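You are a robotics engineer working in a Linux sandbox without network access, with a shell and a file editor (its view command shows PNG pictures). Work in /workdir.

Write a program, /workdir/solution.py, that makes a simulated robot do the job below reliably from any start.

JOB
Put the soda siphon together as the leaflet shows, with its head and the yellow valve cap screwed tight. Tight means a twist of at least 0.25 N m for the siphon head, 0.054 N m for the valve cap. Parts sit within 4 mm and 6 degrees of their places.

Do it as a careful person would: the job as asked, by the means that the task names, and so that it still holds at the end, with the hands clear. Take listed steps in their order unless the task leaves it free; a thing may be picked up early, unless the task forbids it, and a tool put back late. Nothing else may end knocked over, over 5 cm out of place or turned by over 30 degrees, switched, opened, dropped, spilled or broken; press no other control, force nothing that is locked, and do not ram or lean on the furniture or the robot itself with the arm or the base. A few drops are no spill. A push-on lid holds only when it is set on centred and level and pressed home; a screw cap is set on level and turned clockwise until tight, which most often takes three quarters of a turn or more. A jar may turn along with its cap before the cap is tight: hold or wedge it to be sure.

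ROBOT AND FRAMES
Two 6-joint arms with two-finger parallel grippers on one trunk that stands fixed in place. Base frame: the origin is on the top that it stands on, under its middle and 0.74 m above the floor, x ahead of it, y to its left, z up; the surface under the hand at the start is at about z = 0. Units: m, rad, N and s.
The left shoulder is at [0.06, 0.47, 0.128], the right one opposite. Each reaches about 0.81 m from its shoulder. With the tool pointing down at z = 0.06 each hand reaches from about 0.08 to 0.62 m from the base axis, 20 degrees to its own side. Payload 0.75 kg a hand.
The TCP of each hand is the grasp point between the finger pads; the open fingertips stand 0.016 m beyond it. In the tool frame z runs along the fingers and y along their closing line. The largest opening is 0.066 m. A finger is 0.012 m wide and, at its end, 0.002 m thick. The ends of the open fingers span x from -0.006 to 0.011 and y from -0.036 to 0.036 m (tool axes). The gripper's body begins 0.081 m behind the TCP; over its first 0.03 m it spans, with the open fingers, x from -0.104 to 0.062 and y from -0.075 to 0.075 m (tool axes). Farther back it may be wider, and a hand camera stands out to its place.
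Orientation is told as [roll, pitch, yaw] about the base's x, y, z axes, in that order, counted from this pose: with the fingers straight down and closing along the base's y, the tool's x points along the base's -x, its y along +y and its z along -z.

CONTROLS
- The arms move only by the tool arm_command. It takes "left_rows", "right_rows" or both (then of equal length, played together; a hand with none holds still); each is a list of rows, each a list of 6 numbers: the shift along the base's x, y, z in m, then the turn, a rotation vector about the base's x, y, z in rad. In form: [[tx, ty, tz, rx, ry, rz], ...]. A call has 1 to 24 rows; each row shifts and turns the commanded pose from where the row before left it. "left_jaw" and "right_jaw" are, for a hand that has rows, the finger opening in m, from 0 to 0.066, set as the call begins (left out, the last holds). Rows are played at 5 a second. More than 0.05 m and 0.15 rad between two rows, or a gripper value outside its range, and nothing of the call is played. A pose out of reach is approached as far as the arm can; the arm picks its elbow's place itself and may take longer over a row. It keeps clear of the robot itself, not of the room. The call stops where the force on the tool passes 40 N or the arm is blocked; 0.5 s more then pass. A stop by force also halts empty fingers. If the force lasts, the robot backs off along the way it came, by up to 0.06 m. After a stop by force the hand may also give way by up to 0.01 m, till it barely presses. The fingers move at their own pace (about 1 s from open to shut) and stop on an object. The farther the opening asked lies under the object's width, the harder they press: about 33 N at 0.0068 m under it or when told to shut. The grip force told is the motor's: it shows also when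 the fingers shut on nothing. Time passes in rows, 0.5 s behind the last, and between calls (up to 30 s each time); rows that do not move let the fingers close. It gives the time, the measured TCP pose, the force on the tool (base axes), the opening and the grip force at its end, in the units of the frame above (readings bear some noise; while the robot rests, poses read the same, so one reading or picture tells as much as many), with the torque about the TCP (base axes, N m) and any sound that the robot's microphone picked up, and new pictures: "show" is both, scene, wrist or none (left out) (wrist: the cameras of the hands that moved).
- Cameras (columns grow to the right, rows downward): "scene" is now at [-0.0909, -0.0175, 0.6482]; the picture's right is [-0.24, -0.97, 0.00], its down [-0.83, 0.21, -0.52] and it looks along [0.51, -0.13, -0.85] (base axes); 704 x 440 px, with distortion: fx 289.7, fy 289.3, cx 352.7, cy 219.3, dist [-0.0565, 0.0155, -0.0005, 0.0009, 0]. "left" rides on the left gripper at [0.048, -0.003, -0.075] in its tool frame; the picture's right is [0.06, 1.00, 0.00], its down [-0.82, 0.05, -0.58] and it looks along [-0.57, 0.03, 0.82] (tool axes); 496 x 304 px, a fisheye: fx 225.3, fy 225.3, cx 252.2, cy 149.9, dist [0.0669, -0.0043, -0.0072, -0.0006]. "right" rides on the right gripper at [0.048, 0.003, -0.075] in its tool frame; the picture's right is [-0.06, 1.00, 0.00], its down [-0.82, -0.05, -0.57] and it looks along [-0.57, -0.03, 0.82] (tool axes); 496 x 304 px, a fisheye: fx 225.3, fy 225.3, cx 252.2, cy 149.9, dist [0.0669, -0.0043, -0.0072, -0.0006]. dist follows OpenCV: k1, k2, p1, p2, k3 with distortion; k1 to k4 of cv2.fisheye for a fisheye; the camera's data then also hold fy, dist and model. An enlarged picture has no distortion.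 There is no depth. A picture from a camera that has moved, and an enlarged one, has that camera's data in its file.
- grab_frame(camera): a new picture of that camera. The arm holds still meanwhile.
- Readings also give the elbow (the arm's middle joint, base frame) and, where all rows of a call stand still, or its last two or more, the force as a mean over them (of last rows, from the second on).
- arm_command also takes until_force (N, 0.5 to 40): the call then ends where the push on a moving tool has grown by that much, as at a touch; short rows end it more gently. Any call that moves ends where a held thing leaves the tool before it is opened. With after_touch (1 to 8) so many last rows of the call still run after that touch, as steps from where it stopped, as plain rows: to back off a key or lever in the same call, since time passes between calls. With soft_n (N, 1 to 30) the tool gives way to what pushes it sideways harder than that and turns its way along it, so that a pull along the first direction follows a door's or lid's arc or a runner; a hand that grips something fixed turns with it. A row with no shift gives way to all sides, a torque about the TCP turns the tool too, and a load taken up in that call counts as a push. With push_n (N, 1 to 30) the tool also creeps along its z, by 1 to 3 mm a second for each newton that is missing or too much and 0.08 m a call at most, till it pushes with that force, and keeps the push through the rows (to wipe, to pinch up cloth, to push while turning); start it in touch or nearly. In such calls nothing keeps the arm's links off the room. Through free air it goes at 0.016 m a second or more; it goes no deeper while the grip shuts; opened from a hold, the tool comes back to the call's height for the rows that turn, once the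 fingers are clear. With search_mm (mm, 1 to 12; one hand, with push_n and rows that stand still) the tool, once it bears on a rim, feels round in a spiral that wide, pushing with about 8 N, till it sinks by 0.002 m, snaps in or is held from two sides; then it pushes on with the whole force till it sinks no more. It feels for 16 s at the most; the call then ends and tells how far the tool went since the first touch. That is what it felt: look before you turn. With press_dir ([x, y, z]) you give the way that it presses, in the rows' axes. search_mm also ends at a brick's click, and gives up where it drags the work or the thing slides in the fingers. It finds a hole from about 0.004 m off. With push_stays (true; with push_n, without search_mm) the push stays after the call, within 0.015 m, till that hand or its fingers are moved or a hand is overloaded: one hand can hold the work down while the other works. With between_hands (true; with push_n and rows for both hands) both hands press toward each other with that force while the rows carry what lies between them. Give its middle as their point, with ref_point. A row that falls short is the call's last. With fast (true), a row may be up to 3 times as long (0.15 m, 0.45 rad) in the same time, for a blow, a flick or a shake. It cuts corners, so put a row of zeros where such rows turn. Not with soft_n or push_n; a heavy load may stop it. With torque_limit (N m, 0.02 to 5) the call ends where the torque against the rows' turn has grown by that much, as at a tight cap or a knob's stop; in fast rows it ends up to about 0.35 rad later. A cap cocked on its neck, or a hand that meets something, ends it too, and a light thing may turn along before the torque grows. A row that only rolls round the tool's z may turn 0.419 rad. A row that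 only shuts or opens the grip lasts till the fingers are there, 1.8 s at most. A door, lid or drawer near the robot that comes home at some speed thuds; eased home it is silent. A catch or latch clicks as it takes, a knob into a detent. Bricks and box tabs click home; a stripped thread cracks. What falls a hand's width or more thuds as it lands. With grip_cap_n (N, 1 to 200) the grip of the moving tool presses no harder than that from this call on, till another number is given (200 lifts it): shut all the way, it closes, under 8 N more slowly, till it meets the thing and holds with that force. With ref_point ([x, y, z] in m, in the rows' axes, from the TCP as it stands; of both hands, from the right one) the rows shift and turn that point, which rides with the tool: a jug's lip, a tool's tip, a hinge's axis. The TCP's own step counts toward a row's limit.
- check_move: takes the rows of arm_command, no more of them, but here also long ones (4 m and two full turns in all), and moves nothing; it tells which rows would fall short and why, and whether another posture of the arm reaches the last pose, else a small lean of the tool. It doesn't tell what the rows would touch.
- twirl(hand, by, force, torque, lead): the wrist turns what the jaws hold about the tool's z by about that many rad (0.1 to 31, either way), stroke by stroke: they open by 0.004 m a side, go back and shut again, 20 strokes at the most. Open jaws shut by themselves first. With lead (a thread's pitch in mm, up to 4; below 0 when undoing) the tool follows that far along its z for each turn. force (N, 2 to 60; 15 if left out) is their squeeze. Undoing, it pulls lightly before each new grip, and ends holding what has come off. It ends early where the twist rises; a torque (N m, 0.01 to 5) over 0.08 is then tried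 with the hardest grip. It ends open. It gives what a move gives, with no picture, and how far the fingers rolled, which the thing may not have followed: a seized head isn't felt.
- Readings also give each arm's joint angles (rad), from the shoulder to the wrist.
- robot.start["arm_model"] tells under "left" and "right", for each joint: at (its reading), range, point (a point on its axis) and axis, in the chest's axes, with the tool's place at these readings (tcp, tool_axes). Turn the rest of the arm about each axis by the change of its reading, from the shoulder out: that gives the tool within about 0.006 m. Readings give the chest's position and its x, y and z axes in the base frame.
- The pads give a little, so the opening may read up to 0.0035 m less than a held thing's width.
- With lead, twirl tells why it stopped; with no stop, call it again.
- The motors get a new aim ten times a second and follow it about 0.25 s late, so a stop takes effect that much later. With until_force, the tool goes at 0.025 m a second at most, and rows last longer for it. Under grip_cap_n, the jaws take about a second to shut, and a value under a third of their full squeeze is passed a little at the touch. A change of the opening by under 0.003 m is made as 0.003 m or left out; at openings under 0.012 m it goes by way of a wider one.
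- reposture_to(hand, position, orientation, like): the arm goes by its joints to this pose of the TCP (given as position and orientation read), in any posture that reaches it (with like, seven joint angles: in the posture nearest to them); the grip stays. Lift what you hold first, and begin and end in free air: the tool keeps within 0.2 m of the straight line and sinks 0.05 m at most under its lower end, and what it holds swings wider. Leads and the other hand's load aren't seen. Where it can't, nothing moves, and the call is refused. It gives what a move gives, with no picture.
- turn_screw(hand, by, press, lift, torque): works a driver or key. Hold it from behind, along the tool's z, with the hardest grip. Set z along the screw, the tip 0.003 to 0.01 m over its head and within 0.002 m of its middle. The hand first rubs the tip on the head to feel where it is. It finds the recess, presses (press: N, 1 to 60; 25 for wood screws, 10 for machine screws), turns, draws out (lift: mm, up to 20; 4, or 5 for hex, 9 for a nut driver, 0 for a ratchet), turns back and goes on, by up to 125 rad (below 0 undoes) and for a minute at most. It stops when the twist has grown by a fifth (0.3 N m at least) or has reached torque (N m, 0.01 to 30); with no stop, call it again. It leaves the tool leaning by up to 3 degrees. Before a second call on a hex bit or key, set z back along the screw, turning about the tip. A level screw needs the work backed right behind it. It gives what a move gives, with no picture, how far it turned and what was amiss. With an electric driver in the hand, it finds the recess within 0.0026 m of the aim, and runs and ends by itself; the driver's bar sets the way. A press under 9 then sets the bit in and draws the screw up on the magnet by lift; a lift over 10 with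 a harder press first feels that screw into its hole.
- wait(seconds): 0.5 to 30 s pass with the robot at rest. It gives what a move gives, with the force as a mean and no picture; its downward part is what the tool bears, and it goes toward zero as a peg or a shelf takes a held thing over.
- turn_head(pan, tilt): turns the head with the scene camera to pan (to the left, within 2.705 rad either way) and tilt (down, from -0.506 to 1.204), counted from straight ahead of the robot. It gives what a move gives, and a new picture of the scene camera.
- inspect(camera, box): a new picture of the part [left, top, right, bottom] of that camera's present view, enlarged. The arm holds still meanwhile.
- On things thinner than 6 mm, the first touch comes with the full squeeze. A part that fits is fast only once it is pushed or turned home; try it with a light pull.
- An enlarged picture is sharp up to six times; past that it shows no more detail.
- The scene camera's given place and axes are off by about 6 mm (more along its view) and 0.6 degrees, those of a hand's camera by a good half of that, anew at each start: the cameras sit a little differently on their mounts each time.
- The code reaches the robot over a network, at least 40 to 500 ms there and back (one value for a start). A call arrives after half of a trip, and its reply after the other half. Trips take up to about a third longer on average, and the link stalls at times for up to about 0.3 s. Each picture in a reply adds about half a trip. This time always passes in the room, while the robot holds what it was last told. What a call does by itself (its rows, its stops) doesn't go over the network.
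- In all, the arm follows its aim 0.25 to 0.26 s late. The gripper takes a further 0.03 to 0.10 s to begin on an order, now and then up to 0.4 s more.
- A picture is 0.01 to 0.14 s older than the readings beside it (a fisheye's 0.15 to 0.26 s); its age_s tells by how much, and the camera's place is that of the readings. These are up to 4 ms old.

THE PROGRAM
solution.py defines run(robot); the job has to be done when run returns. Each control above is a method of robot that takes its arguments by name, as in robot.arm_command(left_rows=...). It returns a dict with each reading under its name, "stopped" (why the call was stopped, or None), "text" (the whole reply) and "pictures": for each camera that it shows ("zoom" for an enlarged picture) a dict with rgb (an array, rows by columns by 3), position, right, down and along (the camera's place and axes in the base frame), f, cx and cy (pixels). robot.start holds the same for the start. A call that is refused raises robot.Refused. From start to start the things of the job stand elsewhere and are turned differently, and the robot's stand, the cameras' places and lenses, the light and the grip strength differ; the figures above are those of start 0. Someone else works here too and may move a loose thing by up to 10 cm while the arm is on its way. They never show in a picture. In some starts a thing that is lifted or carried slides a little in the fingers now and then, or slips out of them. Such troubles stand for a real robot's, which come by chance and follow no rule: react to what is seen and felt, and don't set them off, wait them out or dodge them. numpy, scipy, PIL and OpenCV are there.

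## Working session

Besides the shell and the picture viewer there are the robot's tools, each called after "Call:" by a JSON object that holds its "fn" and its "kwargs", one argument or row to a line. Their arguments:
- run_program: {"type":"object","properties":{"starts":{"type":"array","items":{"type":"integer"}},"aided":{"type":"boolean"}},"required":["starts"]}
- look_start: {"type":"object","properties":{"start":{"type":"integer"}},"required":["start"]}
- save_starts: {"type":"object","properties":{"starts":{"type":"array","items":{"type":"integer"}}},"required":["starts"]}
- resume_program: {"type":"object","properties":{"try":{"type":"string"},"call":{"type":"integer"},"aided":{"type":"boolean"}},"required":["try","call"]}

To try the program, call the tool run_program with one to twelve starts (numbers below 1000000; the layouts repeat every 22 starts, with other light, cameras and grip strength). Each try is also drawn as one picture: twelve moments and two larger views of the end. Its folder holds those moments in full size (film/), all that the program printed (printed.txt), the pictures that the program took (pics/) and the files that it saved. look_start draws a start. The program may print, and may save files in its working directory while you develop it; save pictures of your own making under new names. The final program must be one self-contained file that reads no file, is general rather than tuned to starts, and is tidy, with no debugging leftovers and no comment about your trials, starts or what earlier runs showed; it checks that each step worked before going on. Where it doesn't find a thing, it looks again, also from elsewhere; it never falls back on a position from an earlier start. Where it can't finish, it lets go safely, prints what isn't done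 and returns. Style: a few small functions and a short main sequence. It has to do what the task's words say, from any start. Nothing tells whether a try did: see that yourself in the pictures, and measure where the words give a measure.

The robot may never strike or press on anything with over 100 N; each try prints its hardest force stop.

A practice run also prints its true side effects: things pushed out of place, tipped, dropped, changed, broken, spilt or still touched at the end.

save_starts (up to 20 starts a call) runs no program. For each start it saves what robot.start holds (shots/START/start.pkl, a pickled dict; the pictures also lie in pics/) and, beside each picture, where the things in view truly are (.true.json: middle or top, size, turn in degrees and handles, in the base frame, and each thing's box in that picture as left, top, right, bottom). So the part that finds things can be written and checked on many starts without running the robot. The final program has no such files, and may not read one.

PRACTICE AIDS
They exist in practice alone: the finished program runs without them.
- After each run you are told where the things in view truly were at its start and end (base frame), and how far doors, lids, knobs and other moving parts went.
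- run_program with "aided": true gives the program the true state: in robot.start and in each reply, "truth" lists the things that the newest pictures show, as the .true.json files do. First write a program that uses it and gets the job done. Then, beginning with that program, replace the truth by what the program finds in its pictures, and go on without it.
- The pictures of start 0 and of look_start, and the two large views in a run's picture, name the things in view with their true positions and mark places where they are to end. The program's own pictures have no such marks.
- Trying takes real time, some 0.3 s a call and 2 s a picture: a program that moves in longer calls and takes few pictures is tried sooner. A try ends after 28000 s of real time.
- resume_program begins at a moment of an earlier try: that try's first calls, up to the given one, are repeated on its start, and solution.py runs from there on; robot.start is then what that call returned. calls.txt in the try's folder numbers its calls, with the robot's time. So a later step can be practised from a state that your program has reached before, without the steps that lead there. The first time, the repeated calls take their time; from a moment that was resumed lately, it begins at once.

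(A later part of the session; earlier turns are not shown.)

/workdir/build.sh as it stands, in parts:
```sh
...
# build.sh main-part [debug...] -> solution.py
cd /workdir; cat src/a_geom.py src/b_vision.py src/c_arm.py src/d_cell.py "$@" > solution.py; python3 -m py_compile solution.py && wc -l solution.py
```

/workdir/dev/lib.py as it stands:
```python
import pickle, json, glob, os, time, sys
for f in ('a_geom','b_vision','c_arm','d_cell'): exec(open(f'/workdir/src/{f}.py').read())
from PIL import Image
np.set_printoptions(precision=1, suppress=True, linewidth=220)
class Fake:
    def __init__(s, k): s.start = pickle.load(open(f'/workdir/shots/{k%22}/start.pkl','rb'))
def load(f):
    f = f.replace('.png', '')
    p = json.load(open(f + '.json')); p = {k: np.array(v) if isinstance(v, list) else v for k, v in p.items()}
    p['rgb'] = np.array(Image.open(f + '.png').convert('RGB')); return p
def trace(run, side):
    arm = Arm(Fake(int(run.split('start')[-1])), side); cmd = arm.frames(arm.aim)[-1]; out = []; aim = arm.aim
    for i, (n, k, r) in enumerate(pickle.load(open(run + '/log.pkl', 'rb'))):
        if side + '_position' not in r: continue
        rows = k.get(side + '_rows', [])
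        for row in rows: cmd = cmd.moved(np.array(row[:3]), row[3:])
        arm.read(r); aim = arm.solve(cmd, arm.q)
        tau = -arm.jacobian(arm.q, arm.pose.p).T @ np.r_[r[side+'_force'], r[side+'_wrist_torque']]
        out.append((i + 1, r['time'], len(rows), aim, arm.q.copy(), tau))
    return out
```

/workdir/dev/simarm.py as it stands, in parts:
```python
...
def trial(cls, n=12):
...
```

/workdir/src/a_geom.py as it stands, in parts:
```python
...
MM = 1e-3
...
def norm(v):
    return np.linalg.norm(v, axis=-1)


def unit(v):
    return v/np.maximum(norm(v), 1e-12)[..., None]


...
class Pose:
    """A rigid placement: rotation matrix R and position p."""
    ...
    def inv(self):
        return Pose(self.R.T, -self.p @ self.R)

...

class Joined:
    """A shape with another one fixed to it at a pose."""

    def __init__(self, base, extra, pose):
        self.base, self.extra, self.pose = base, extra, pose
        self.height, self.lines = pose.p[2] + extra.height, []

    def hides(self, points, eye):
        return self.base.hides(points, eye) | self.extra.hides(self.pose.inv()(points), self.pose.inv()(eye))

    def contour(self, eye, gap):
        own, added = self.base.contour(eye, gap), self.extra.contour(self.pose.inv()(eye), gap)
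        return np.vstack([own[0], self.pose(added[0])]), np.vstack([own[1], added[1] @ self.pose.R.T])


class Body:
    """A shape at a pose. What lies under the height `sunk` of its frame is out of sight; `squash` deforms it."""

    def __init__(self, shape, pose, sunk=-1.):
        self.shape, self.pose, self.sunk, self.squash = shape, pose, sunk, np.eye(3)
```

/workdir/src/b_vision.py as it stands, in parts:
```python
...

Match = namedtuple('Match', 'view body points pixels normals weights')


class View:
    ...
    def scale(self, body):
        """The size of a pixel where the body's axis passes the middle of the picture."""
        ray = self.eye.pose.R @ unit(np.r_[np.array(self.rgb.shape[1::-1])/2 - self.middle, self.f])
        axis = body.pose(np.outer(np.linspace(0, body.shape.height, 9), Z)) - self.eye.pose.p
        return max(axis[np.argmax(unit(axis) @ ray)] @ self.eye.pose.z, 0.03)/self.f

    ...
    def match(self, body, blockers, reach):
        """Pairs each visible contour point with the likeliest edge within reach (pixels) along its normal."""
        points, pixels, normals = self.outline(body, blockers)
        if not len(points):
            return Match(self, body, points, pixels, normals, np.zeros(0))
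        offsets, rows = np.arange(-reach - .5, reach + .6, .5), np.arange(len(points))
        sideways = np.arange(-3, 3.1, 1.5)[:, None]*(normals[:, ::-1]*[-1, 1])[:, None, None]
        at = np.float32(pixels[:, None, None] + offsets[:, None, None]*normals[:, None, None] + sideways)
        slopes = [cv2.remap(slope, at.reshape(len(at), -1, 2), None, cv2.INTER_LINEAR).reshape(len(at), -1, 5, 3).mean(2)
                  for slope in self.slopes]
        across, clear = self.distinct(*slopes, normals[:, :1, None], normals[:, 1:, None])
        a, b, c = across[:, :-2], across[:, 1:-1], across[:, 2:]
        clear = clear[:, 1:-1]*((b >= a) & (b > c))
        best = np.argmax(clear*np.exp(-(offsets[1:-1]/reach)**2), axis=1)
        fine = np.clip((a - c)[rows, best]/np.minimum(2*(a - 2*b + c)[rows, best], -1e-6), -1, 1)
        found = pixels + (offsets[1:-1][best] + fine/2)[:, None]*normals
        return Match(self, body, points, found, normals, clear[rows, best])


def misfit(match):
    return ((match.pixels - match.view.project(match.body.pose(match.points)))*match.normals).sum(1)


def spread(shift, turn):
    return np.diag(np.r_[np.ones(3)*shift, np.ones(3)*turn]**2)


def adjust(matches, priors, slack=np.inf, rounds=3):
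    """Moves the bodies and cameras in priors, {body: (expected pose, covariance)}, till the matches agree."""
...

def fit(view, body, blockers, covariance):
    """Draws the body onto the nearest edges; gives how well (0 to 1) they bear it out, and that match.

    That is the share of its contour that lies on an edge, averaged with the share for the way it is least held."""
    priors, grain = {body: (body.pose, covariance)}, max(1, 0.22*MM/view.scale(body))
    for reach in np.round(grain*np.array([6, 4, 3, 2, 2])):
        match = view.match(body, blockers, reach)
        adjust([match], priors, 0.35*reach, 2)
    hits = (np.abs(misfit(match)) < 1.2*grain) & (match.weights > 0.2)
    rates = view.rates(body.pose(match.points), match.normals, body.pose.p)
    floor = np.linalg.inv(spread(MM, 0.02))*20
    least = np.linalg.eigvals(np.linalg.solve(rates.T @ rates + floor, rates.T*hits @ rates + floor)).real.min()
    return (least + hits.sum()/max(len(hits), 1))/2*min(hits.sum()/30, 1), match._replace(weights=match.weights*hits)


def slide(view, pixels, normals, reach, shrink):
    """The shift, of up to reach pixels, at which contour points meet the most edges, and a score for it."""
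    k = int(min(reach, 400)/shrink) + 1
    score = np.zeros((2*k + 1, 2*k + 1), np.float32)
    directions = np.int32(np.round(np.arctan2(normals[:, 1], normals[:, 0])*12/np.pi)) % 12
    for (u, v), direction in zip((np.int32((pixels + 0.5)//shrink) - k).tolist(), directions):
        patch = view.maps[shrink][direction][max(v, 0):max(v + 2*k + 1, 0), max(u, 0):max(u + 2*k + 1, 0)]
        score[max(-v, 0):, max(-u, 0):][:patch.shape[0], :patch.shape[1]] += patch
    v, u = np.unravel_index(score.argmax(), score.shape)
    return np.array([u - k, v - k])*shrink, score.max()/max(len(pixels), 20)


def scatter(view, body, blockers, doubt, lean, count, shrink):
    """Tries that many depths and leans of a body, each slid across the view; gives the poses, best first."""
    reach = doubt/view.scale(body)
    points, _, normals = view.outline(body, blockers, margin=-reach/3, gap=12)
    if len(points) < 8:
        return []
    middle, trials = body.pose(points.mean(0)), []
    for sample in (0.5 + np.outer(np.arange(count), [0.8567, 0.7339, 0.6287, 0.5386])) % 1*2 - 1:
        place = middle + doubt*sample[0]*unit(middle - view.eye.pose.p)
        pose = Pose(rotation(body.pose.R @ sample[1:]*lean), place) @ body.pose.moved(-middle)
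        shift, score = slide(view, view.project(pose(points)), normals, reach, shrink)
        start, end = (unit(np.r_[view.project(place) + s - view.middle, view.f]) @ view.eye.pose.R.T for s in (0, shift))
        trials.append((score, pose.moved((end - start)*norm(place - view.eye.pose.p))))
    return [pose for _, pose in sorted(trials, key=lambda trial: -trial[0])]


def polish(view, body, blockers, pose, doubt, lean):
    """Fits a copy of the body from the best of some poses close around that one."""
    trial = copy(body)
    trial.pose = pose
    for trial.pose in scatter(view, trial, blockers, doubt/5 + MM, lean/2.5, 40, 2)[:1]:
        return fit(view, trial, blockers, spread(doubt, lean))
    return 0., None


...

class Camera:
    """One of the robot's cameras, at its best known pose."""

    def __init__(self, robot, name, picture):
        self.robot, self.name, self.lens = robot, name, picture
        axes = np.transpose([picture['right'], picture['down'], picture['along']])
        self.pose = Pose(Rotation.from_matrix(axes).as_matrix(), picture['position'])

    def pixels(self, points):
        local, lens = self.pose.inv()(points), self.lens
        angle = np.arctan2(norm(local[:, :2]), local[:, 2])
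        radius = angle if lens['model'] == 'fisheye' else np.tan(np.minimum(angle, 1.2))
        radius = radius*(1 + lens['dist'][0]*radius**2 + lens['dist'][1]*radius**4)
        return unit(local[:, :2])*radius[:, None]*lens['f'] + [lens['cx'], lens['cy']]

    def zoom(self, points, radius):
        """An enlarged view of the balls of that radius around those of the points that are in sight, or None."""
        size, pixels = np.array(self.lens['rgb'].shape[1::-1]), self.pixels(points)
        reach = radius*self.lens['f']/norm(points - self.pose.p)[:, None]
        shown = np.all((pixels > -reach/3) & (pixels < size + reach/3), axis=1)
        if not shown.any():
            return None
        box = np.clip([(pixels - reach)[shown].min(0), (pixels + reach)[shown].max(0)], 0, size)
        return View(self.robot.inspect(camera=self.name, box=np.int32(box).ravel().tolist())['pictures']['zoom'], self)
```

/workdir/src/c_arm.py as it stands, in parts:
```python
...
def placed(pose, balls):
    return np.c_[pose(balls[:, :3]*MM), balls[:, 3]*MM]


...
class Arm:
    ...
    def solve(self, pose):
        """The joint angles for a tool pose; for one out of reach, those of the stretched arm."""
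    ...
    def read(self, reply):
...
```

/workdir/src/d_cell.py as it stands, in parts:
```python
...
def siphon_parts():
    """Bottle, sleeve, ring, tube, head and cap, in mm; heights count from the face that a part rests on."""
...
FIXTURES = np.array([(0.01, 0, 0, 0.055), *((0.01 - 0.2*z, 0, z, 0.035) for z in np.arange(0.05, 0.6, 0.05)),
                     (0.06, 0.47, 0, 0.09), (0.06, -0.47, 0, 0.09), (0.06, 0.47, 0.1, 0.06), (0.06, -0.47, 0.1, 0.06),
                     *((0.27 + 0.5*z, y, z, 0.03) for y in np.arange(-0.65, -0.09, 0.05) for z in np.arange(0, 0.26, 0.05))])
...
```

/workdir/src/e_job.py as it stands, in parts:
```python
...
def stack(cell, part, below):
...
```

View /workdir/v/m.png

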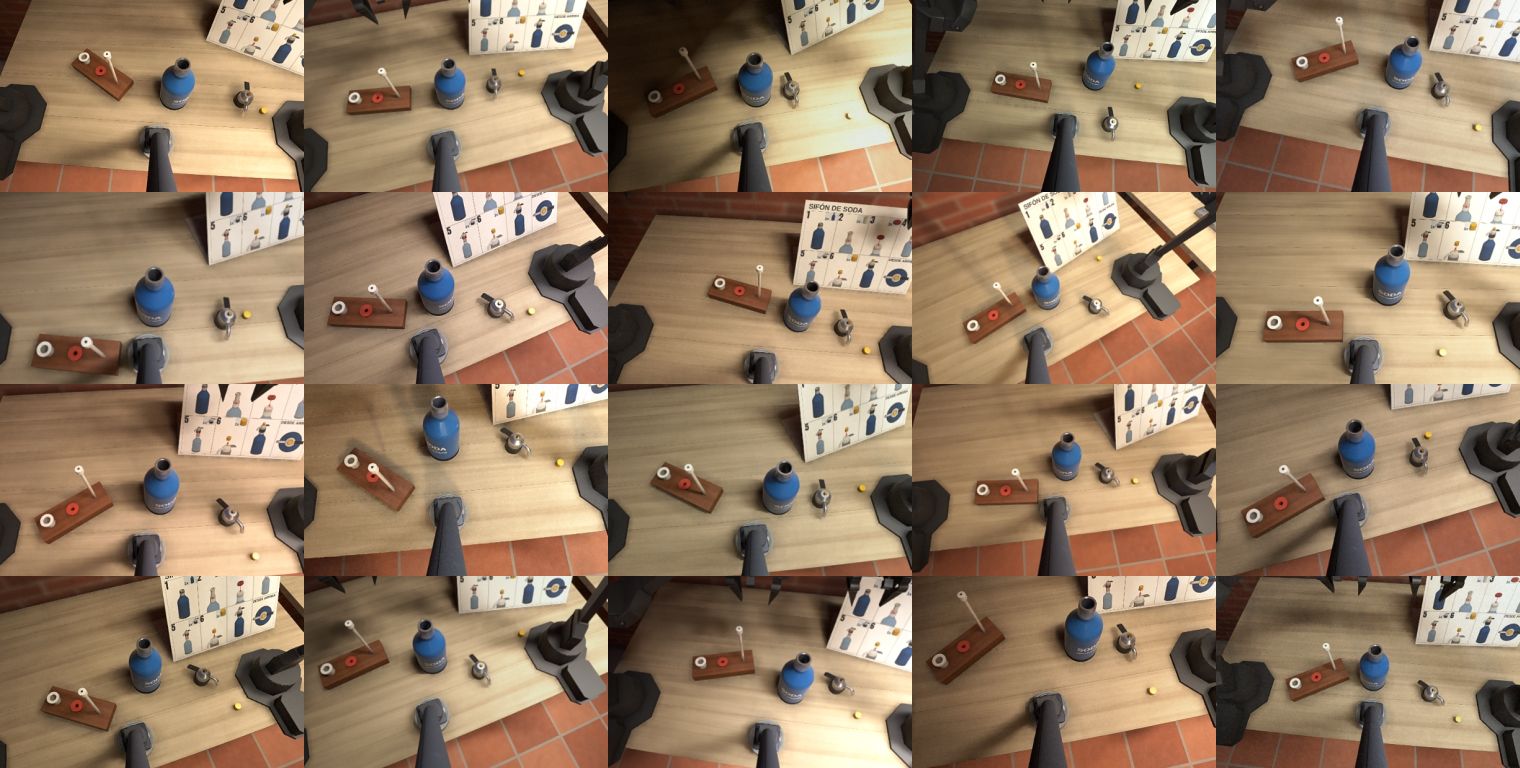

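```bash
cd /workdir; python3 - <<'E'
import pickle
L=pickle.load(open('runs/016_start3/log.pkl','rb')); last=None
for i,(n,k,r) in enumerate(L):
    T={t['name']:t for t in r.get('truth') or []}; h=T.get('siphon head')
    if h and (h['centre']!=last or i>370): print(i+1,n,r.get('time'),h['centre'],r.get('right_position')); last=h['centre']
    elif i>376: print(i+1,n,r.get('time'),r.get('right_position'),r.get('stopped'))
E
sed -n '/= head/,$p' runs/016_start3/log.txt | head -6 | cut -c1-200; grep "move by" runs/016_start3/log.txt | cut -c1-110 | head -24
```

```text
1 turn_head 1.3 [0.164, -0.209, 0.036] [0.3034, -0.183, 0.2976]
372 arm_command 624.2 [0.164, -0.209, 0.036] [0.217, -0.4578, 0.3344]
373 arm_command 625.1 [0.164, -0.209, 0.036] [0.217, -0.4578, 0.3344]
374 wait 626.3 [0.164, -0.209, 0.036] [0.217, -0.4578, 0.3344]
375 inspect None [0.164, -0.209, 0.036] None
376 arm_command 629.6 [0.164, -0.209, 0.036] [0.217, -0.4578, 0.3344]
377 arm_command 630.5 [0.164, -0.209, 0.036] [0.217, -0.4578, 0.3344]
378 arm_command 633.0 [0.164, -0.209, 0.036] [0.217, -0.4578, 0.3344]
379 wait 634.2 [0.164, -0.209, 0.036] [0.217, -0.4578, 0.3344]
380 inspect None [0.164, -0.209, 0.036] None
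381 arm_command 636.8 [0.164, -0.209, 0.036] [0.217, -0.4578, 0.3343]
382 arm_command 642.3 [0.164, -0.209, 0.036] [0.2489, -0.4013, 0.2873]
383 arm_command 647.8 [0.164, -0.209, 0.036] [0.2386, -0.302, 0.2128]
384 arm_command 653.3 [0.164, -0.209, 0.036] [0.1783, -0.2272, 0.1436]
385 arm_command 656.4 [0.241, -0.208, 0.036] [0.1691, -0.2229, 0.0941]
386 wait 657.6 [0.241, -0.208, 0.036] [0.1693, -0.223, 0.094]
387 inspect None [0.241, -0.208, 0.036] None
[378   633s] ===== head
[380   634s]   see s.head 0.80/368 d3.1 r0.5  | head rel [   2.3 -154.1   35.5] tilt [-0.1  0.1] true [   1. -154.   36.] 0 y-104.0
[381   637s] right jaws 0.066 {} -> 0.0657 0.0
[385   656s] right move by [ -54.  240. -240.] to [ 165. -210.   98.] err [-0.8 -1.8  1. ] [-0.1  0.5  0.1] q [ 1.17 -0.15  2.21 -0.03  1.13 -1.73] w 0.0657
[387   658s]   see r.head 0.03/262 d32.8  | head rel [   2.3 -154.1   35.5] tilt [-0.1  0.1] true [  78. -153.   36.] 0 y-107.0 off[ 0.4 -0.5 -0.6  2.  -1.3 -0.4]
[387   658s] Traceback (most recent call last):
[  2     6s] left move by [-30.  30.  -0.] to [255.  86. 296.] err [-2.1  2.3 11.3] [-0.3 -0.4 -0. ] q [-1.1  
[  6    25s] left move by [ 17. 362. -38.] to [270. 450. 270.] err [ 1.2  0.7 -4.9] [-0.1  0.7 -0.1] q [-0.08 
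[ 11    32s] right move by [-30. -30.  -0.] to [ 274. -213.  298.] err [-1.8 -0.6  4.8] [ 0.  -0.1  0. ] q [ 0
[ 14    46s] right move by [ -52. -236.   28.] to [ 220. -450.  330.] err [ 0.1 -0.2 -0.3] [ 0.4 -0.2  0.1] q 
[ 24    57s] right move by [0. 0. 0.] to [ 220. -450.  330.] err [-1.   0.3  0.2] [-0.1  0.3  0.1] q [ 0.11 -0
[ 28    72s] left move by [ -26. -177. -137.] to [244. 274. 129.] err [-1.1 -1.6  3.4] [-0.1  0.4 -0. ] q [-0.
[ 31    77s] left move by [-14.  -6. -43.] to [227. 261.  93.] err [-1.   2.7 -0.9] [-0.   0.2 -0.1] q [-0.55 
[ 63   126s] right move by [-160.  333.  -51.] to [  60. -116.  280.] err [ 1.4  0.1 -0.8] [-0.2 -0.1  0.1] q 
[ 70   152s] left move by [ -49. -305.  210.] to [163. -52. 313.] err [-0.1 -1.6 -4. ] [ 0.3  0.1 -0.1] q [-1.
[ 75   159s] left move by [ -7.  -2. -16.] to [163. -52. 299.] err [0.8 1.1 0.4] [ 0.4 -0.1  0.1] q [-1.41  0.
[122   204s] left move by [-5. 21. 42.] to [158. -31. 282.] err [-0.5 -0.4  0.1] [-0.2  0.  -0.1] q [-1.41  0.
[131   230s] right move by [ 173. -334.   52.] to [ 220. -450.  330.] err [-0.4  0.1  0.8] [ 0.1  0.3 -0.4] q 
[136   251s] left move by [  80.  228. -170.] to [238. 198. 113.] err [3.2 1.4 4.4] [-0.2  0.1  0.1] q [-0.7  
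[139   256s] left move by [-22.  -9. -40.] to [219. 190.  78.] err [-1.8 -2.1  0. ] [-0.1  0.2  0.1] q [-0.77 
[166   301s] right move by [-160.  333.  -52.] to [  60. -117.  280.] err [ 0.1 -1.7 -1.8] [-0.3 -0.3  0. ] q 
[173   326s] left move by [ -43. -240.  215.] to [162. -53. 282.] err [ 0.1  1.2 -2.9] [ 0.4  0.1 -0.2] q [-1.
[178   331s] left move by [  1.   0. -13.] to [163. -53. 267.] err [-0.7 -1.8 -0.7] [-0.1  0.2  0.2] q [-1.4  
[212   363s] left move by [-4. 23. 41.] to [160. -30. 289.] err [ 1.3  1.8 -0.4] [ 0.3 -0.1  0.1] q [-1.39  0.
[221   386s] left move by [109. 479. -19.] to [270. 450. 270.] err [-1.  -2.1  2.3] [ 0.1  0.2 -0. ] q [-0.12 
[225   402s] right move by [106. 188. -20.] to [166.  69. 260.] err [ 1.6 -0.9  3.5] [0.2 0.3 0.2] q [ 1.48  0
[228   407s] right move by [  6.  26. -36.] to [179.  92. 231.] err [-0.6  1.5 -0.4] [ 0.3 -0.1  0. ] q [ 1.47
[273   467s] left move by [ -13. -427.    7.] to [256.  20. 280.] err [0.6 2.  2.7] [-0.3  0.2 -0.1] q [-0.91 
[278   484s] right move by [ -22. -170.  222.] to [164. -64. 471.] err [ 1.2  1.1 -2.5] [-0.4 -0.1  0.1] q [ 1
[282   489s] right move by [ -5.  -3. -25.] to [161. -66. 443.] err [-0.9  1.2 -1.4] [-0.2  0.2 -0.2] q [ 1.18
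```

Call:
{"fn": "save_starts", "kwargs": {
  "starts": [100,101,102,103,104,105,106,107,108,109,110,111,112,113,114,115,116,117,118,119]
}}

```text
shots/100: start.pkl, pics/000_scene.true.json, pics/000_right.true.json, pics/000_left.true.json
shots/101: start.pkl, pics/000_scene.true.json, pics/000_right.true.json, pics/000_left.true.json
shots/102: start.pkl, pics/000_scene.true.json, pics/000_right.true.json, pics/000_left.true.json
shots/103: start.pkl, pics/000_scene.true.json, pics/000_right.true.json, pics/000_left.true.json
shots/104: start.pkl, pics/000_scene.true.json, pics/000_right.true.json, pics/000_left.true.json
shots/105: start.pkl, pics/000_scene.true.json, pics/000_right.true.json, pics/000_left.true.json
shots/106: start.pkl, pics/000_scene.true.json, pics/000_right.true.json, pics/000_left.true.json
shots/107: start.pkl, pics/000_scene.true.json, pics/000_right.true.json, pics/000_left.true.json
shots/108: start.pkl, pics/000_scene.true.json, pics/000_right.true.json, pics/000_left.true.json
shots/109: start.pkl, pics/000_scene.true.json, pics/000_right.true.json, pics/000_left.true.json
shots/110: start.pkl, pics/000_scene.true.json, pics/000_right.true.json, pics/000_left.true.json
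shots/111: start.pkl, pics/000_scene.true.json, pics/000_right.true.json, pics/000_left.true.json
shots/112: start.pkl, pics/000_scene.true.json, pics/000_right.true.json, pics/000_left.true.json
shots/113: start.pkl, pics/000_scene.true.json, pics/000_right.true.json, pics/000_left.true.json
shots/114: start.pkl, pics/000_scene.true.json, pics/000_right.true.json, pics/000_left.true.json
shots/115: start.pkl, pics/000_scene.true.json, pics/000_right.true.json, pics/000_left.true.json
shots/116: start.pkl, pics/000_scene.true.json, pics/000_right.true.json, pics/000_left.true.json
shots/117: start.pkl, pics/000_scene.true.json, pics/000_right.true.json, pics/000_left.true.json
shots/118: start.pkl, pics/000_scene.true.json, pics/000_right.true.json, pics/000_left.true.json
shots/119: start.pkl, pics/000_scene.true.json, pics/000_right.true.json, pics/000_left.true.json
```

```bash
cd /workdir; cp -r src src_016; python3 - <<'E'
p='src/a_geom.py'; s=open(p).read()
a=s.index("class Joined:"); b=s.index("class Body:")
s=s[:a]+s[b:]
s=s.rstrip('\n')+'''

    def at(self, pose):
        twin = copy(self)
        twin.pose = pose
        return twin


'''
open(p,'w').write(s)

p='src/b_vision.py'; s=open(p).read()
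s=s.replace("""Match = namedtuple('Match', 'view body points pixels normals weights')
""","""Match = namedtuple('Match', 'view body points pixels normals weights score', defaults=[0.])
NO_MATCH = Match(None, None, (), (), (), ())
""")
s=s.replace("""        if not len(points):
            return Match(self, body, points, pixels, normals, np.zeros(0))
""","""        if not len(points):
            return NO_MATCH
""")
a=s.index("def fit("); b=s.index("def slide(")
s=s[:a]+'''def fit(view, body, blockers, expected, doubt, lean):
    """Draws the body onto the nearest edges and scores that match.

    The score is the share of the contour that lies on an edge, averaged with the share for the way it is least held.
    Marks are lost for a short contour, the more so in a wide search, and for lying far from the expected pose."""
    grain = max(1, 0.22*MM/view.scale(body))
    for reach in np.round(grain*np.array([6, 4, 3, 2, 2])):
        if (match := view.match(body, blockers, reach)) is NO_MATCH:
            return match
        adjust([match], {body: (expected, spread(doubt, lean))}, 0.35*reach, 2)
    hits = (np.abs(misfit(match)) < 1.2*grain) & (match.weights > 0.2)
    rates = view.rates(body.pose(match.points), match.normals, body.pose.p)
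    floor = np.linalg.inv(spread(MM, 0.02))*20
    least = np.linalg.eigvals(np.linalg.solve(rates.T @ rates + floor, rates.T*hits @ rates + floor)).real.min()
    away = norm((body.pose(match.points) - expected(match.points)).mean(0))/doubt
    score = (least + hits.mean())/2*min(hits.sum()/(30 + 1500*doubt), 1) - 0.08*away**2
    return match._replace(weights=match.weights*hits, score=score)


'''+s[b:]
s=s.replace('''each slid across the view; gives the poses, best first."""''','''each slid across the view; gives scores and poses, best first."""''')
s=s.replace("    return [pose for _, pose in sorted(trials, key=lambda trial: -trial[0])]","    return sorted(trials, key=lambda trial: -trial[0])")
a=s.index("def polish("); b=s.index("class Camera:")
s=s[:a]+'''def better(*matches):
    return max(matches, key=lambda match: match.score)


def polish(view, body, blockers, pose, doubt, lean):
    """Fits the body from the best of some poses close around that one, and again for as long as that gains."""
    best, gain = NO_MATCH, 1.
    while gain > 0.03 and best.score < 0.8 and (near := scatter(view, body.at(pose), blockers, doubt/5 + MM, lean/2.5, 40, 2)):
        match = fit(view, body.at(near[0][1]), blockers, body.pose, doubt, lean)
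        best, gain, pose = better(best, match), match.score - best.score, match.body and match.body.pose
    return best


def search(view, body, blockers, doubt, lean):
    """The best match for the body up to doubt (m) and lean (rad) from where it is expected."""
    best, tried, apart = NO_MATCH, [], np.repeat([0.3*doubt, 0.6*lean], 3)
    for _, pose in scatter(view, body, blockers, doubt, lean, int(8000*doubt) + 10, 4 if doubt > 6*MM else 2)[:30]:
        if len(tried) < 6 and best.score < 0.75 and all(norm((pose - other)/apart) > 1 for other in tried):
            tried.append(pose)
            best = better(best, polish(view, body, blockers, pose, doubt, lean))
    return best


'''+s[b:]
s=s.rstrip('\n')+'''

    def blobs(self, tint, height, radius, screens):
        """Places over the table, at that height, where a patch of that size has most of the tint; best first.

        The tint weighs the logarithms of red, green and blue. Places behind the screens (balls) are left out."""
        places = np.stack([*np.meshgrid(*TABLE), np.full(len(TABLE[0]), height) + 0*TABLE[1][:, None]], axis=-1)
        pixels = np.float32(self.pixels(places.reshape(-1, 3))).reshape(len(places), -1, 2)
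        plan = cv2.remap(np.log(self.lens['rgb'] + 12.) @ tint, pixels, None, cv2.INTER_LINEAR, None, cv2.BORDER_REPLICATE)
        rise = np.subtract(*(cv2.GaussianBlur(plan, (0, 0), share*radius/0.003) for share in (0.6, 1.2)))
        rise *= np.where(places[..., 0] > 0.27, 0.5, 1)*np.all((pixels > 0) & (pixels < self.lens['rgb'].shape[1::-1]), axis=-1)
        peaks = (rise == cv2.dilate(rise, np.ones((11, 11)))) & (rise > 0)
        places = places[peaks][np.argsort(-rise[peaks])]
        off_ray = norm(np.cross(unit(places - self.pose.p)[:, None], screens[:, :3] - self.pose.p))
        return places[np.all(off_ray > screens[:, 3], axis=1)]


'''
s=s.replace("NO_MATCH = Match(None, None, (), (), (), ())\n","NO_MATCH = Match(None, None, (), (), (), ())\nTABLE = np.arange(-0.07, 0.45, 0.003), np.arange(-0.55, 0.45, 0.003)\n")
open(p,'w').write(s)
E
cat > dev/blob.py <<'E'
exec(open('/workdir/dev/lib.py').read())
NM={'bottle':'siphon bottle'}
D=[]
for d in sorted(glob.glob('/workdir/shots/*')):
    p=load(d+'/pics/000_scene'); T={t['name']:t for t in json.load(open(d+'/pics/000_scene.true.json'))['things']}
    D.append((d.split('/')[-1],Camera(None,'scene',p),T))
SC=FIXTURES[:17]
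def rank(name,tint,h,r):
    out=[]
    for k,c,T in D:
        t=T.get(NM.get(name,name))
        if not t: continue
        P=c.blobs(np.array(tint,float),h,r,SC); e=norm(P[:,:2]-t['centre'][:2]); ok=np.flatnonzero(e<0.035)
        out.append((ok[0] if len(ok) else 99, e[ok[0]]*1e3 if len(ok) else 0,k))
    R=np.array([o[0] for o in out]); print(name,tint,h,r,'n',len(R),'first',(R==0).sum(),'ranks',sorted(R[R>0].tolist()),'maxerr %.0f'%max(o[1] for o in out),[o[2] for o in out if o[0]>4])
if __name__=='__main__':
    for a in [('bottle',(-1,0,1),.13,.04),('bottle',(-1,0,1),.11,.045),
      ('neck sleeve',(-.5,.5,1),.061,.0175),('neck sleeve',(0,0,1),.061,.0175),('neck sleeve',(-1,.5,1),.061,.0175),
      ('sealing ring',(1,-1,0),.042,.0175),('sealing ring',(1.5,-1,0),.042,.015),
      ('riser tube',(-.5,.5,1),.208,.009),('riser tube',(-1,.5,1),.208,.009),('riser tube',(0,0,1),.208,.009),
      ('siphon head',(-1,0,0),.04,.025),('siphon head',(0,0,-1),.035,.025),('siphon head',(-.5,-.5,0),.035,.03),
      ('valve cap',(.3,.7,-1),.015,.01),('valve cap',(.3,1,-1),.015,.01),('valve cap',(0,1,-1),.015,.008)]: rank(*a)
E
python3 dev/blob.py
```

```text
bottle (-1, 0, 1) 0.13 0.04 n 42 first 39 ranks [99, 99, 99] maxerr 27 ['114', '117', '118']
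bottle (-1, 0, 1) 0.11 0.045 n 42 first 39 ranks [99, 99, 99] maxerr 19 ['114', '117', '118']
neck sleeve (-0.5, 0.5, 1) 0.061 0.0175 n 42 first 36 ranks [1, 1, 1, 1, 99, 99] maxerr 27 ['104', '16']
neck sleeve (0, 0, 1) 0.061 0.0175 n 42 first 34 ranks [1, 1, 1, 1, 1, 1, 99, 99] maxerr 27 ['104', '16']
neck sleeve (-1, 0.5, 1) 0.061 0.0175 n 42 first 24 ranks [1, 1, 1, 1, 1, 1, 1, 1, 1, 2, 2, 2, 2, 2, 2, 3, 99, 99] maxerr 27 ['104', '16']
sealing ring (1, -1, 0) 0.042 0.0175 n 42 first 35 ranks [99, 99, 99, 99, 99, 99, 99] maxerr 21 ['104', '105', '118', '13', '15', '16', '7']
sealing ring (1.5, -1, 0) 0.042 0.015 n 42 first 35 ranks [99, 99, 99, 99, 99, 99, 99] maxerr 18 ['104', '105', '118', '13', '15', '16', '7']
riser tube (-0.5, 0.5, 1) 0.208 0.009 n 42 first 3 ranks [1, 1, 1, 1, 1, 2, 2, 3, 3, 3, 4, 4, 4, 5, 6, 6, 6, 7, 9, 9, 10, 10, 10, 10, 10, 11, 12, 12, 12, 12, 12, 12, 14, 14, 14, 16, 16, 99, 99] maxerr 21 ['0', '10', '100', '104', '106', '108', '109', '11', '110', '111', '113', '115', '116', '118', '119', '12', '15', '16', '2', '20', '21', '3', '5', '7', '8', '9']
riser tube (-1, 0.5, 1) 0.208 0.009 n 42 first 3 ranks [1, 1, 1, 1, 2, 2, 2, 3, 3, 3, 4, 4, 4, 5, 5, 6, 6, 6, 6, 7, 7, 8, 8, 8, 9, 9, 9, 9, 10, 10, 11, 11, 11, 11, 12, 13, 15, 99, 99] maxerr 21 ['0', '1', '10', '100', '104', '106', '108', '109', '110', '111', '113', '115', '116', '118', '119', '12', '16', '19', '2', '20', '21', '3', '5', '7', '8', '9']
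riser tube (0, 0, 1) 0.208 0.009 n 42 first 4 ranks [1, 1, 1, 1, 1, 2, 3, 3, 4, 4, 4, 5, 6, 6, 7, 7, 8, 8, 9, 9, 10, 10, 10, 10, 11, 12, 12, 12, 13, 13, 13, 14, 14, 15, 17, 22, 99, 99] maxerr 21 ['0', '10', '100', '102', '104', '106', '108', '109', '11', '110', '111', '113', '115', '116', '118', '119', '12', '15', '16', '2', '20', '21', '3', '5', '7', '8', '9']
siphon head (-1, 0, 0) 0.04 0.025 n 42 first 0 ranks [2, 2, 2, 2, 2, 2, 2, 2, 2, 3, 3, 3, 3, 3, 3, 3, 3, 3, 3, 3, 3, 3, 3, 3, 3, 4, 5, 5, 5, 8, 99, 99, 99, 99, 99, 99, 99, 99, 99, 99, 99, 99] maxerr 33 ['1', '10', '103', '105', '109', '11', '111', '114', '115', '117', '118', '18', '2', '5', '6', '8']
siphon head (0, 0, -1) 0.035 0.025 n 42 first 0 ranks [1, 1, 1, 2, 2, 2, 2, 2, 2, 2, 2, 2, 2, 2, 2, 3, 3, 3, 3, 3, 3, 3, 3, 3, 3, 3, 3, 4, 5, 99, 99, 99, 99, 99, 99, 99, 99, 99, 99, 99, 99, 99] maxerr 33 ['1', '10', '103', '109', '11', '111', '114', '115', '117', '118', '12', '5', '6', '8']
siphon head (-0.5, -0.5, 0) 0.035 0.03 n 42 first 0 ranks [1, 1, 1, 1, 2, 2, 2, 2, 2, 2, 2, 2, 2, 2, 2, 2, 3, 3, 3, 3, 3, 3, 3, 3, 3, 3, 4, 4, 4, 4, 5, 99, 99, 99, 99, 99, 99, 99, 99, 99, 99, 99] maxerr 35 ['1', '10', '103', '11', '111', '114', '115', '117', '118', '5', '6', '8']
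valve cap (0.3, 0.7, -1) 0.015 0.01 n 42 first 33 ranks [1, 1, 1, 2, 24, 99, 99, 99, 186] maxerr 29 ['1', '103', '11', '117', '6']
valve cap (0.3, 1, -1) 0.015 0.01 n 42 first 25 ranks [1, 1, 1, 2, 2, 3, 4, 4, 5, 5, 8, 18, 20, 99, 99, 99, 183] maxerr 29 ['1', '100', '103', '105', '109', '11', '117', '12', '6']
valve cap (0, 1, -1) 0.015 0.008 n 42 first 37 ranks [20, 99, 99, 99, 174] maxerr 29 ['1', '103', '11', '117', '6']
```

```bash
cd /workdir; cat > dev/blob2.py <<'E'
exec(open('/workdir/dev/blob.py').read().split("if __name__")[0])
import collections
S=collections.defaultdict(list); tiles=collections.defaultdict(list)
for k,c,T in D:
    rgb=c.lens['rgb']; bg=cv2.medianBlur(rgb,71); L=np.log(rgb+12.)-np.log(bg+12.)
    for name,t in T.items():
        if name in('leaflet','drying block'): continue
        x0,y0,x1,y1=t['box']; P=L[y0:y1,x0:x1].reshape(-1,3)
        if name=='riser tube': x,y=np.int32(c.pixels(np.array([[*t['centre'][:2],.208]]))[0]); P=L[max(y-10,0):y+10,max(x-10,0):x+10].reshape(-1,3)
        if not len(P): continue
        v={'siphon bottle':(-1,0,1),'neck sleeve':(0,0,1),'sealing ring':(1,-1,0),'riser tube':(0,0,1),'siphon head':(-1,0,0),'valve cap':(0,1,-1)}[name]
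        n=max(len(P)//(14 if name=='riser tube' else 4),1); S[name].append(P[np.argsort(-P@v)[:n]].mean(0))
        if name=='valve cap': cx,cy=(x0+x1)//2,(y0+y1)//2; tiles[name].append(cv2.resize(cv2.getRectSubPix(rgb,(30,30),(cx,cy)),None,fx=3,fy=3,interpolation=cv2.INTER_NEAREST))
np.set_printoptions(precision=2)
for n,v in S.items():
    v=np.array(v); w=np.c_[v[:,1],v[:,0]-v[:,1],v[:,2]-v[:,1]]; print(n,'G, R-G, B-G',np.percentile(w,[3,50,97],axis=0).T.round(2).tolist())
t=tiles['valve cap']; t+= [t[0]*0]*(-len(t)%14)
cv2.imwrite('/workdir/v/m.png',np.vstack([np.hstack(t[i:i+14]) for i in range(0,len(t),14)])[...,::-1])
E
python3 dev/blob2.py
```

```text
siphon bottle G, R-G, B-G [[-0.32, -0.18, -0.11], [-0.58, -0.43, -0.3], [0.24, 0.32, 0.43]]
neck sleeve G, R-G, B-G [[0.47, 0.65, 0.93], [-0.28, -0.15, -0.11], [0.14, 0.17, 0.25]]
sealing ring G, R-G, B-G [[-0.76, -0.42, -0.29], [0.47, 0.53, 0.7], [-0.07, 0.0, 0.1]]
riser tube G, R-G, B-G [[0.41, 0.64, 1.0], [-0.41, -0.14, -0.12], [0.15, 0.18, 0.26]]
siphon head G, R-G, B-G [[-1.07, -0.96, -0.85], [-0.02, 0.0, 0.03], [0.01, 0.05, 0.08]]
valve cap G, R-G, B-G [[-0.79, -0.51, -0.19], [0.09, 0.15, 0.22], [-1.08, -0.71, -0.44]]
```

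View /workdir/v/m.png

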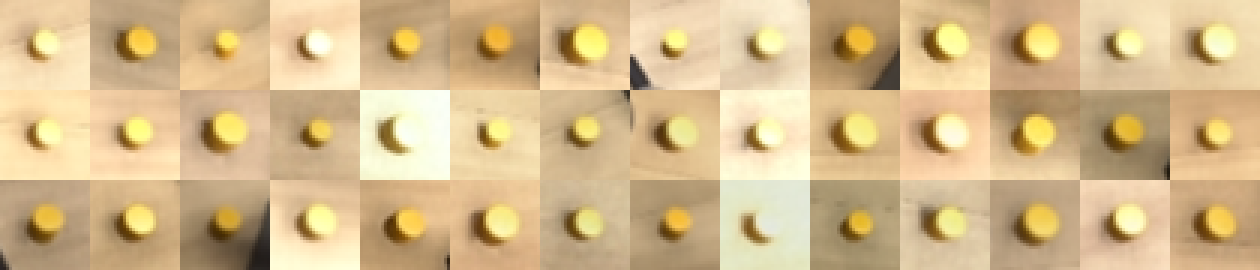

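```bash
cd /workdir; python3 - <<'E'
p='src/b_vision.py'; s=open(p).read()
a=s.index("    def blobs(")
s=s[:a]+'''    def plan(self, height):
        """Places over the table at that height, and by how much (in logarithms) their colour differs from the table's."""
        rgb = self.lens['rgb']
        places = np.stack(np.meshgrid(*TABLE, [height]), axis=-1)[:, :, 0]
        pixels = np.float32(self.pixels(places.reshape(-1, 3))).reshape(len(places), -1, 2)
        return places, cv2.remap(np.log((rgb + 12.)/(cv2.medianBlur(rgb, 101) + 12.)), pixels, None, cv2.INTER_LINEAR)

    def blobs(self, tint, height, radius, screens):
        """Where a patch of that size has most of the tint (weights of red, green and blue), outside the screens (balls)."""
        places, colours = self.plan(height)
        inner, outer = (cv2.GaussianBlur(np.maximum(colours @ tint, 0), (0, 0), k*radius/0.003) for k in (0.6, 1.5))
        rise = (inner - outer)*np.where(places[..., 0] > 0.27, 0.5, 1)
        peaks = (rise == cv2.dilate(rise, np.ones((11, 11)))) & (rise > 0.01)
        places = places[peaks][np.argsort(-rise[peaks])]
        off_ray = norm(np.cross(unit(places - self.pose.p)[:, None], screens[:, :3] - self.pose.p))
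        return places[np.all(off_ray > screens[:, 3], axis=1)]


'''
open(p,'w').write(s)
E
cat > dev/blob.py <<'E'
exec(open('/workdir/dev/lib.py').read())
NM={'bottle':'siphon bottle'}
D=[]
import functools
Camera.plan=functools.lru_cache(None)(Camera.plan)
for d in sorted(glob.glob('/workdir/shots/*')):
    p=load(d+'/pics/000_scene'); T={t['name']:t for t in json.load(open(d+'/pics/000_scene.true.json'))['things']}
    D.append((d.split('/')[-1],Camera(None,'scene',p),T))
SC=np.array([(0.01,0,0,.04),(0,0,.05,.025),(-.01,0,.1,.025),(-.02,0,.15,.025),(-.03,0,.2,.025),(.06,.47,0,.1),(.06,-.47,0,.1)])
PT={t.name:t for t in siphon_parts()}; ORDER=['bottle','sealing ring','neck sleeve','riser tube','siphon head','valve cap']
def rank(name,tint,h,r,show=True):
    out=[]
    for k,c,T in D:
        t=T.get(NM.get(name,name))
        if not t: continue
        sc=[SC]+[placed(Pose(p=[*T[NM.get(n,n)]['centre'][:2],PT[n].level]),PT[n].balls)*[1,1,1,.8] for n in ORDER[:ORDER.index(name)] if NM.get(n,n) in T]
        P=c.blobs(np.array(tint,float),h,r,np.vstack(sc)); e=norm(P[:,:2]-t['centre'][:2]); ok=np.flatnonzero(e<0.035)
        out.append((ok[0] if len(ok) else 99, e[ok[0]]*1e3 if len(ok) else 0,k))
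    R=np.array([o[0] for o in out])
    if show: print(name,tint,h,r,'n',len(R),'first',(R==0).sum(),'ranks',sorted(R[R>0].tolist()),'maxerr %.0f'%max(o[1] for o in out),[o[2] for o in out if o[0]>4][:9])
    return np.minimum(R,8).mean()
if __name__=='__main__':
    for a in [('bottle',(-1,0,1),.11,.045),
      ('neck sleeve',(0,0,1),.061,.0175),('neck sleeve',(.5,0,1),.061,.0175),
      ('sealing ring',(1,-1,0),.042,.0175),('sealing ring',(1.5,-1,0),.042,.015),
      ('riser tube',(0,0,1),.208,.009),('riser tube',(.5,0,1),.208,.009),('riser tube',(-.5,.5,1),.208,.009),
      ('siphon head',(-1,0,0),.04,.025),('siphon head',(-2,1,0),.035,.025),('siphon head',(-2,0,1),.035,.025),('siphon head',(-3,2,0),.035,.02),
      ('valve cap',(0,1,-1),.012,.008),('valve cap',(-.3,1.3,-1),.012,.008),('valve cap',(0,1.2,-1),.012,.008),('valve cap',(0,.8,-1),.012,.008)]: rank(*a)
E
python3 dev/blob.py
```

```text
bottle (-1, 0, 1) 0.11 0.045 n 42 first 42 ranks [] maxerr 21 []
neck sleeve (0, 0, 1) 0.061 0.0175 n 42 first 1 ranks [1, 1, 1, 1, 1, 1, 1, 1, 2, 2, 2, 2, 2, 2, 2, 3, 3, 3, 3, 3, 3, 3, 3, 4, 4, 4, 4, 5, 5, 5, 5, 5, 5, 5, 6, 6, 6, 6, 6, 6, 7] maxerr 19 ['0', '101', '109', '110', '113', '116', '117', '118', '12']
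neck sleeve (0.5, 0, 1) 0.061 0.0175 n 42 first 1 ranks [1, 1, 2, 2, 2, 2, 2, 2, 2, 3, 3, 3, 3, 3, 4, 4, 4, 4, 4, 4, 5, 5, 5, 5, 5, 5, 5, 5, 6, 6, 6, 6, 6, 6, 6, 6, 7, 7, 7, 8, 9] maxerr 21 ['0', '101', '106', '107', '109', '11', '110', '113', '116']
sealing ring (1, -1, 0) 0.042 0.0175 n 42 first 42 ranks [] maxerr 18 []
sealing ring (1.5, -1, 0) 0.042 0.015 n 42 first 42 ranks [] maxerr 18 []
riser tube (0, 0, 1) 0.208 0.009 n 42 first 21 ranks [1, 1, 1, 1, 1, 1, 1, 2, 2, 2, 2, 2, 2, 3, 3, 4, 5, 5, 6, 6, 7] maxerr 19 ['109', '113', '118', '16', '5']
riser tube (0.5, 0, 1) 0.208 0.009 n 42 first 16 ranks [1, 1, 1, 1, 2, 2, 2, 2, 3, 3, 3, 3, 3, 3, 4, 4, 5, 5, 5, 5, 5, 6, 6, 7, 8, 9] maxerr 19 ['100', '102', '109', '110', '113', '118', '12', '16', '21']
riser tube (-0.5, 0.5, 1) 0.208 0.009 n 42 first 20 ranks [1, 1, 1, 1, 1, 1, 2, 2, 2, 2, 2, 2, 2, 2, 3, 3, 3, 4, 4, 5, 6, 7] maxerr 19 ['118', '16', '5']
siphon head (-1, 0, 0) 0.04 0.025 n 42 first 1 ranks [1, 1, 1, 1, 1, 1, 1, 1, 1, 1, 1, 1, 1, 1, 1, 1, 1, 1, 1, 1, 1, 1, 1, 1, 2, 2, 2, 2, 2, 2, 2, 2, 2, 2, 2, 3, 3, 99, 99, 99, 99] maxerr 35 ['10', '11', '118', '6']
siphon head (-2, 1, 0) 0.035 0.025 n 42 first 2 ranks [1, 1, 1, 1, 1, 1, 1, 1, 1, 1, 1, 1, 1, 1, 1, 1, 1, 1, 1, 1, 1, 1, 2, 2, 2, 2, 2, 2, 2, 2, 2, 2, 2, 3, 3, 3, 4, 99, 99, 99] maxerr 34 ['10', '11', '6']
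siphon head (-2, 0, 1) 0.035 0.025 n 42 first 2 ranks [1, 1, 1, 1, 1, 1, 1, 1, 1, 1, 1, 1, 1, 1, 2, 2, 2, 2, 2, 2, 2, 2, 2, 2, 2, 2, 2, 2, 2, 2, 3, 3, 3, 3, 3, 3, 3, 3, 99, 99] maxerr 34 ['10', '6']
siphon head (-3, 2, 0) 0.035 0.02 n 42 first 10 ranks [1, 1, 1, 1, 1, 1, 2, 2, 2, 2, 2, 2, 2, 2, 3, 3, 3, 3, 3, 3, 3, 4, 4, 5, 5, 5, 99, 99, 99, 99, 99, 99] maxerr 34 ['10', '100', '104', '109', '11', '111', '118', '17', '6']
valve cap (0, 1, -1) 0.012 0.008 n 42 first 41 ranks [1] maxerr 26 []
valve cap (-0.3, 1.3, -1) 0.012 0.008 n 42 first 41 ranks [1] maxerr 26 []
valve cap (0, 1.2, -1) 0.012 0.008 n 42 first 37 ranks [1, 1, 1, 3, 3] maxerr 26 []
valve cap (0, 0.8, -1) 0.012 0.008 n 42 first 42 ranks [] maxerr 26 []
```

```bash
cd /workdir; python3 - <<'E'
p='src/b_vision.py'; s=open(p).read()
a=s.index("        inner, outer = "); b=s.index("        peaks = ")
s=s[:a]+'''        patches = cv2.morphologyEx(np.maximum(colours @ tint, 0), cv2.MORPH_TOPHAT, np.ones((int(K1*radius/0.003),)*2))
        rise = cv2.GaussianBlur(patches, (0, 0), K2*radius/0.003) - K3*cv2.GaussianBlur(patches, (0, 0), 2*radius/0.003)
        rise *= np.exp(-np.maximum(places[..., 0] - 0.2, 0)/0.1)
'''+s[b:]
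open(p,'w').write(s)
E
cat > dev/blob3.py <<'E'
exec(open('/workdir/dev/blob.py').read().split("if __name__")[0])
for K1,K2,K3 in ((2.6,.7,0),(2.6,.7,1),(3.5,.7,1)):
    print(K1,K2,K3)
    for a in [('bottle',(-1,0,1),.11,.045),('neck sleeve',(0,0,1),.061,.0175),('sealing ring',(1,-1,0),.042,.0175),
      ('riser tube',(0,0,1),.208,.009),('siphon head',(-1,0,0),.03,.025),('siphon head',(-2,1,0),.03,.025),('valve cap',(0,.9,-1),.012,.009)]: rank(*a)
E
python3 dev/blob3.py | cut -c1-200
```

```text
2.6 0.7 0
bottle (-1, 0, 1) 0.11 0.045 n 42 first 42 ranks [] maxerr 19 []
neck sleeve (0, 0, 1) 0.061 0.0175 n 42 first 6 ranks [1, 1, 1, 1, 1, 1, 1, 1, 2, 2, 2, 2, 2, 2, 2, 2, 3, 3, 3, 3, 3, 3, 3, 3, 3, 3, 3, 4, 4, 5, 5, 6, 6, 7, 9, 11] maxerr 21 ['1', '106', '11', '13', '
sealing ring (1, -1, 0) 0.042 0.0175 n 42 first 40 ranks [1, 1] maxerr 20 []
riser tube (0, 0, 1) 0.208 0.009 n 42 first 22 ranks [1, 1, 1, 1, 1, 1, 1, 1, 1, 1, 2, 2, 2, 2, 2, 3, 4, 4, 5, 5] maxerr 17 ['106', '111']
siphon head (-1, 0, 0) 0.03 0.025 n 42 first 0 ranks [1, 1, 1, 1, 1, 1, 1, 1, 2, 2, 2, 2, 2, 2, 2, 2, 2, 2, 2, 2, 2, 2, 2, 2, 2, 2, 2, 2, 2, 2, 2, 2, 2, 2, 2, 2, 2, 2, 2, 3, 3, 99] maxerr 34 ['10']
siphon head (-2, 1, 0) 0.03 0.025 n 42 first 0 ranks [1, 1, 1, 1, 1, 1, 1, 1, 1, 2, 2, 2, 2, 2, 2, 2, 2, 2, 2, 2, 2, 2, 2, 2, 2, 2, 2, 2, 2, 2, 2, 2, 2, 2, 2, 2, 3, 3, 3, 3, 3, 99] maxerr 34 ['10']
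valve cap (0, 0.9, -1) 0.012 0.009 n 42 first 42 ranks [] maxerr 26 []
2.6 0.7 1
bottle (-1, 0, 1) 0.11 0.045 n 42 first 42 ranks [] maxerr 19 []
neck sleeve (0, 0, 1) 0.061 0.0175 n 42 first 7 ranks [1, 1, 1, 1, 1, 1, 1, 1, 1, 1, 1, 1, 1, 1, 1, 1, 2, 2, 2, 2, 2, 2, 3, 3, 3, 3, 3, 3, 3, 3, 4, 4, 5, 6, 7] maxerr 21 ['1', '2', '9']
sealing ring (1, -1, 0) 0.042 0.0175 n 42 first 40 ranks [1, 1] maxerr 20 []
riser tube (0, 0, 1) 0.208 0.009 n 42 first 25 ranks [1, 1, 1, 1, 1, 1, 1, 1, 2, 2, 2, 2, 3, 3, 3, 5, 5] maxerr 17 ['111', '20']
siphon head (-1, 0, 0) 0.03 0.025 n 42 first 0 ranks [1, 1, 1, 1, 1, 1, 1, 1, 1, 1, 1, 1, 1, 1, 1, 1, 1, 1, 1, 2, 2, 2, 2, 2, 2, 2, 2, 2, 2, 2, 2, 2, 2, 2, 2, 2, 2, 2, 2, 2, 2, 99] maxerr 35 ['10']
siphon head (-2, 1, 0) 0.03 0.025 n 42 first 1 ranks [1, 1, 1, 1, 1, 1, 1, 1, 1, 1, 1, 1, 1, 1, 1, 2, 2, 2, 2, 2, 2, 2, 2, 2, 2, 2, 2, 2, 2, 2, 2, 2, 2, 2, 2, 2, 2, 2, 2, 3, 99] maxerr 32 ['10']
valve cap (0, 0.9, -1) 0.012 0.009 n 42 first 42 ranks [] maxerr 26 []
3.5 0.7 1
bottle (-1, 0, 1) 0.11 0.045 n 42 first 42 ranks [] maxerr 19 []
neck sleeve (0, 0, 1) 0.061 0.0175 n 42 first 2 ranks [1, 1, 1, 1, 1, 1, 1, 1, 2, 2, 2, 2, 3, 3, 3, 3, 3, 3, 3, 3, 3, 3, 4, 4, 4, 4, 4, 4, 4, 5, 5, 5, 5, 6, 6, 6, 6, 8, 8, 8] maxerr 21 ['0', '1', '106
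sealing ring (1, -1, 0) 0.042 0.0175 n 42 first 41 ranks [1] maxerr 20 []
riser tube (0, 0, 1) 0.208 0.009 n 42 first 18 ranks [1, 1, 1, 1, 1, 1, 2, 2, 2, 2, 2, 3, 3, 3, 4, 4, 4, 4, 5, 5, 5, 6, 6, 6] maxerr 19 ['106', '111', '118', '18', '20', '5']
siphon head (-1, 0, 0) 0.03 0.025 n 42 first 0 ranks [1, 1, 1, 1, 1, 1, 1, 1, 1, 1, 1, 1, 1, 1, 1, 1, 1, 1, 1, 1, 1, 1, 1, 1, 1, 1, 1, 1, 1, 1, 1, 1, 1, 1, 1, 1, 1, 2, 2, 2, 2, 99] maxerr 35 ['10']
siphon head (-2, 1, 0) 0.03 0.025 n 42 first 0 ranks [1, 1, 1, 1, 1, 1, 1, 1, 1, 1, 1, 1, 1, 1, 1, 1, 1, 1, 1, 1, 1, 1, 1, 1, 1, 1, 1, 1, 1, 1, 1, 2, 2, 2, 2, 2, 2, 2, 2, 2, 2, 2] maxerr 34 []
valve cap (0, 0.9, -1) 0.012 0.009 n 42 first 42 ranks [] maxerr 26 []
```

```bash
cd /workdir; cat > dev/blob4.py <<'E'
exec(open('/workdir/dev/blob.py').read().split("if __name__")[0])
K1,K2,K3=2.6,.7,1
ims=[]
for k,c,T in D:
    if k not in('1','2','9','10','111','20'): continue
    im=c.lens['rgb'].copy()
    for (name,tint,h,r),col in zip([('neck sleeve',(0,0,1),.061,.0175),('riser tube',(0,0,1),.208,.009),('siphon head',(-1,0,0),.03,.025)],[(0,255,0),(255,0,255),(0,255,255)]):
        sc=[SC]+[placed(Pose(p=[*T[NM.get(n,n)]['centre'][:2],PT[n].level]),PT[n].balls)*[1,1,1,.8] for n in ORDER[:ORDER.index(name)] if NM.get(n,n) in T]
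        P=c.blobs(np.array(tint,float),h,r,np.vstack(sc))[:5]
        for i,p in enumerate(c.pixels(P)): cv2.putText(im,str(i),(int(p[0])-4,int(p[1])+4),0,.45,col,2)
    ims.append(im[60:400,100:600])
cv2.imwrite('/workdir/v/m.png',np.vstack([np.hstack(ims[:3]),np.hstack(ims[3:])])[...,::-1])
E
python3 dev/blob4.py
```

```text
(no output)
```

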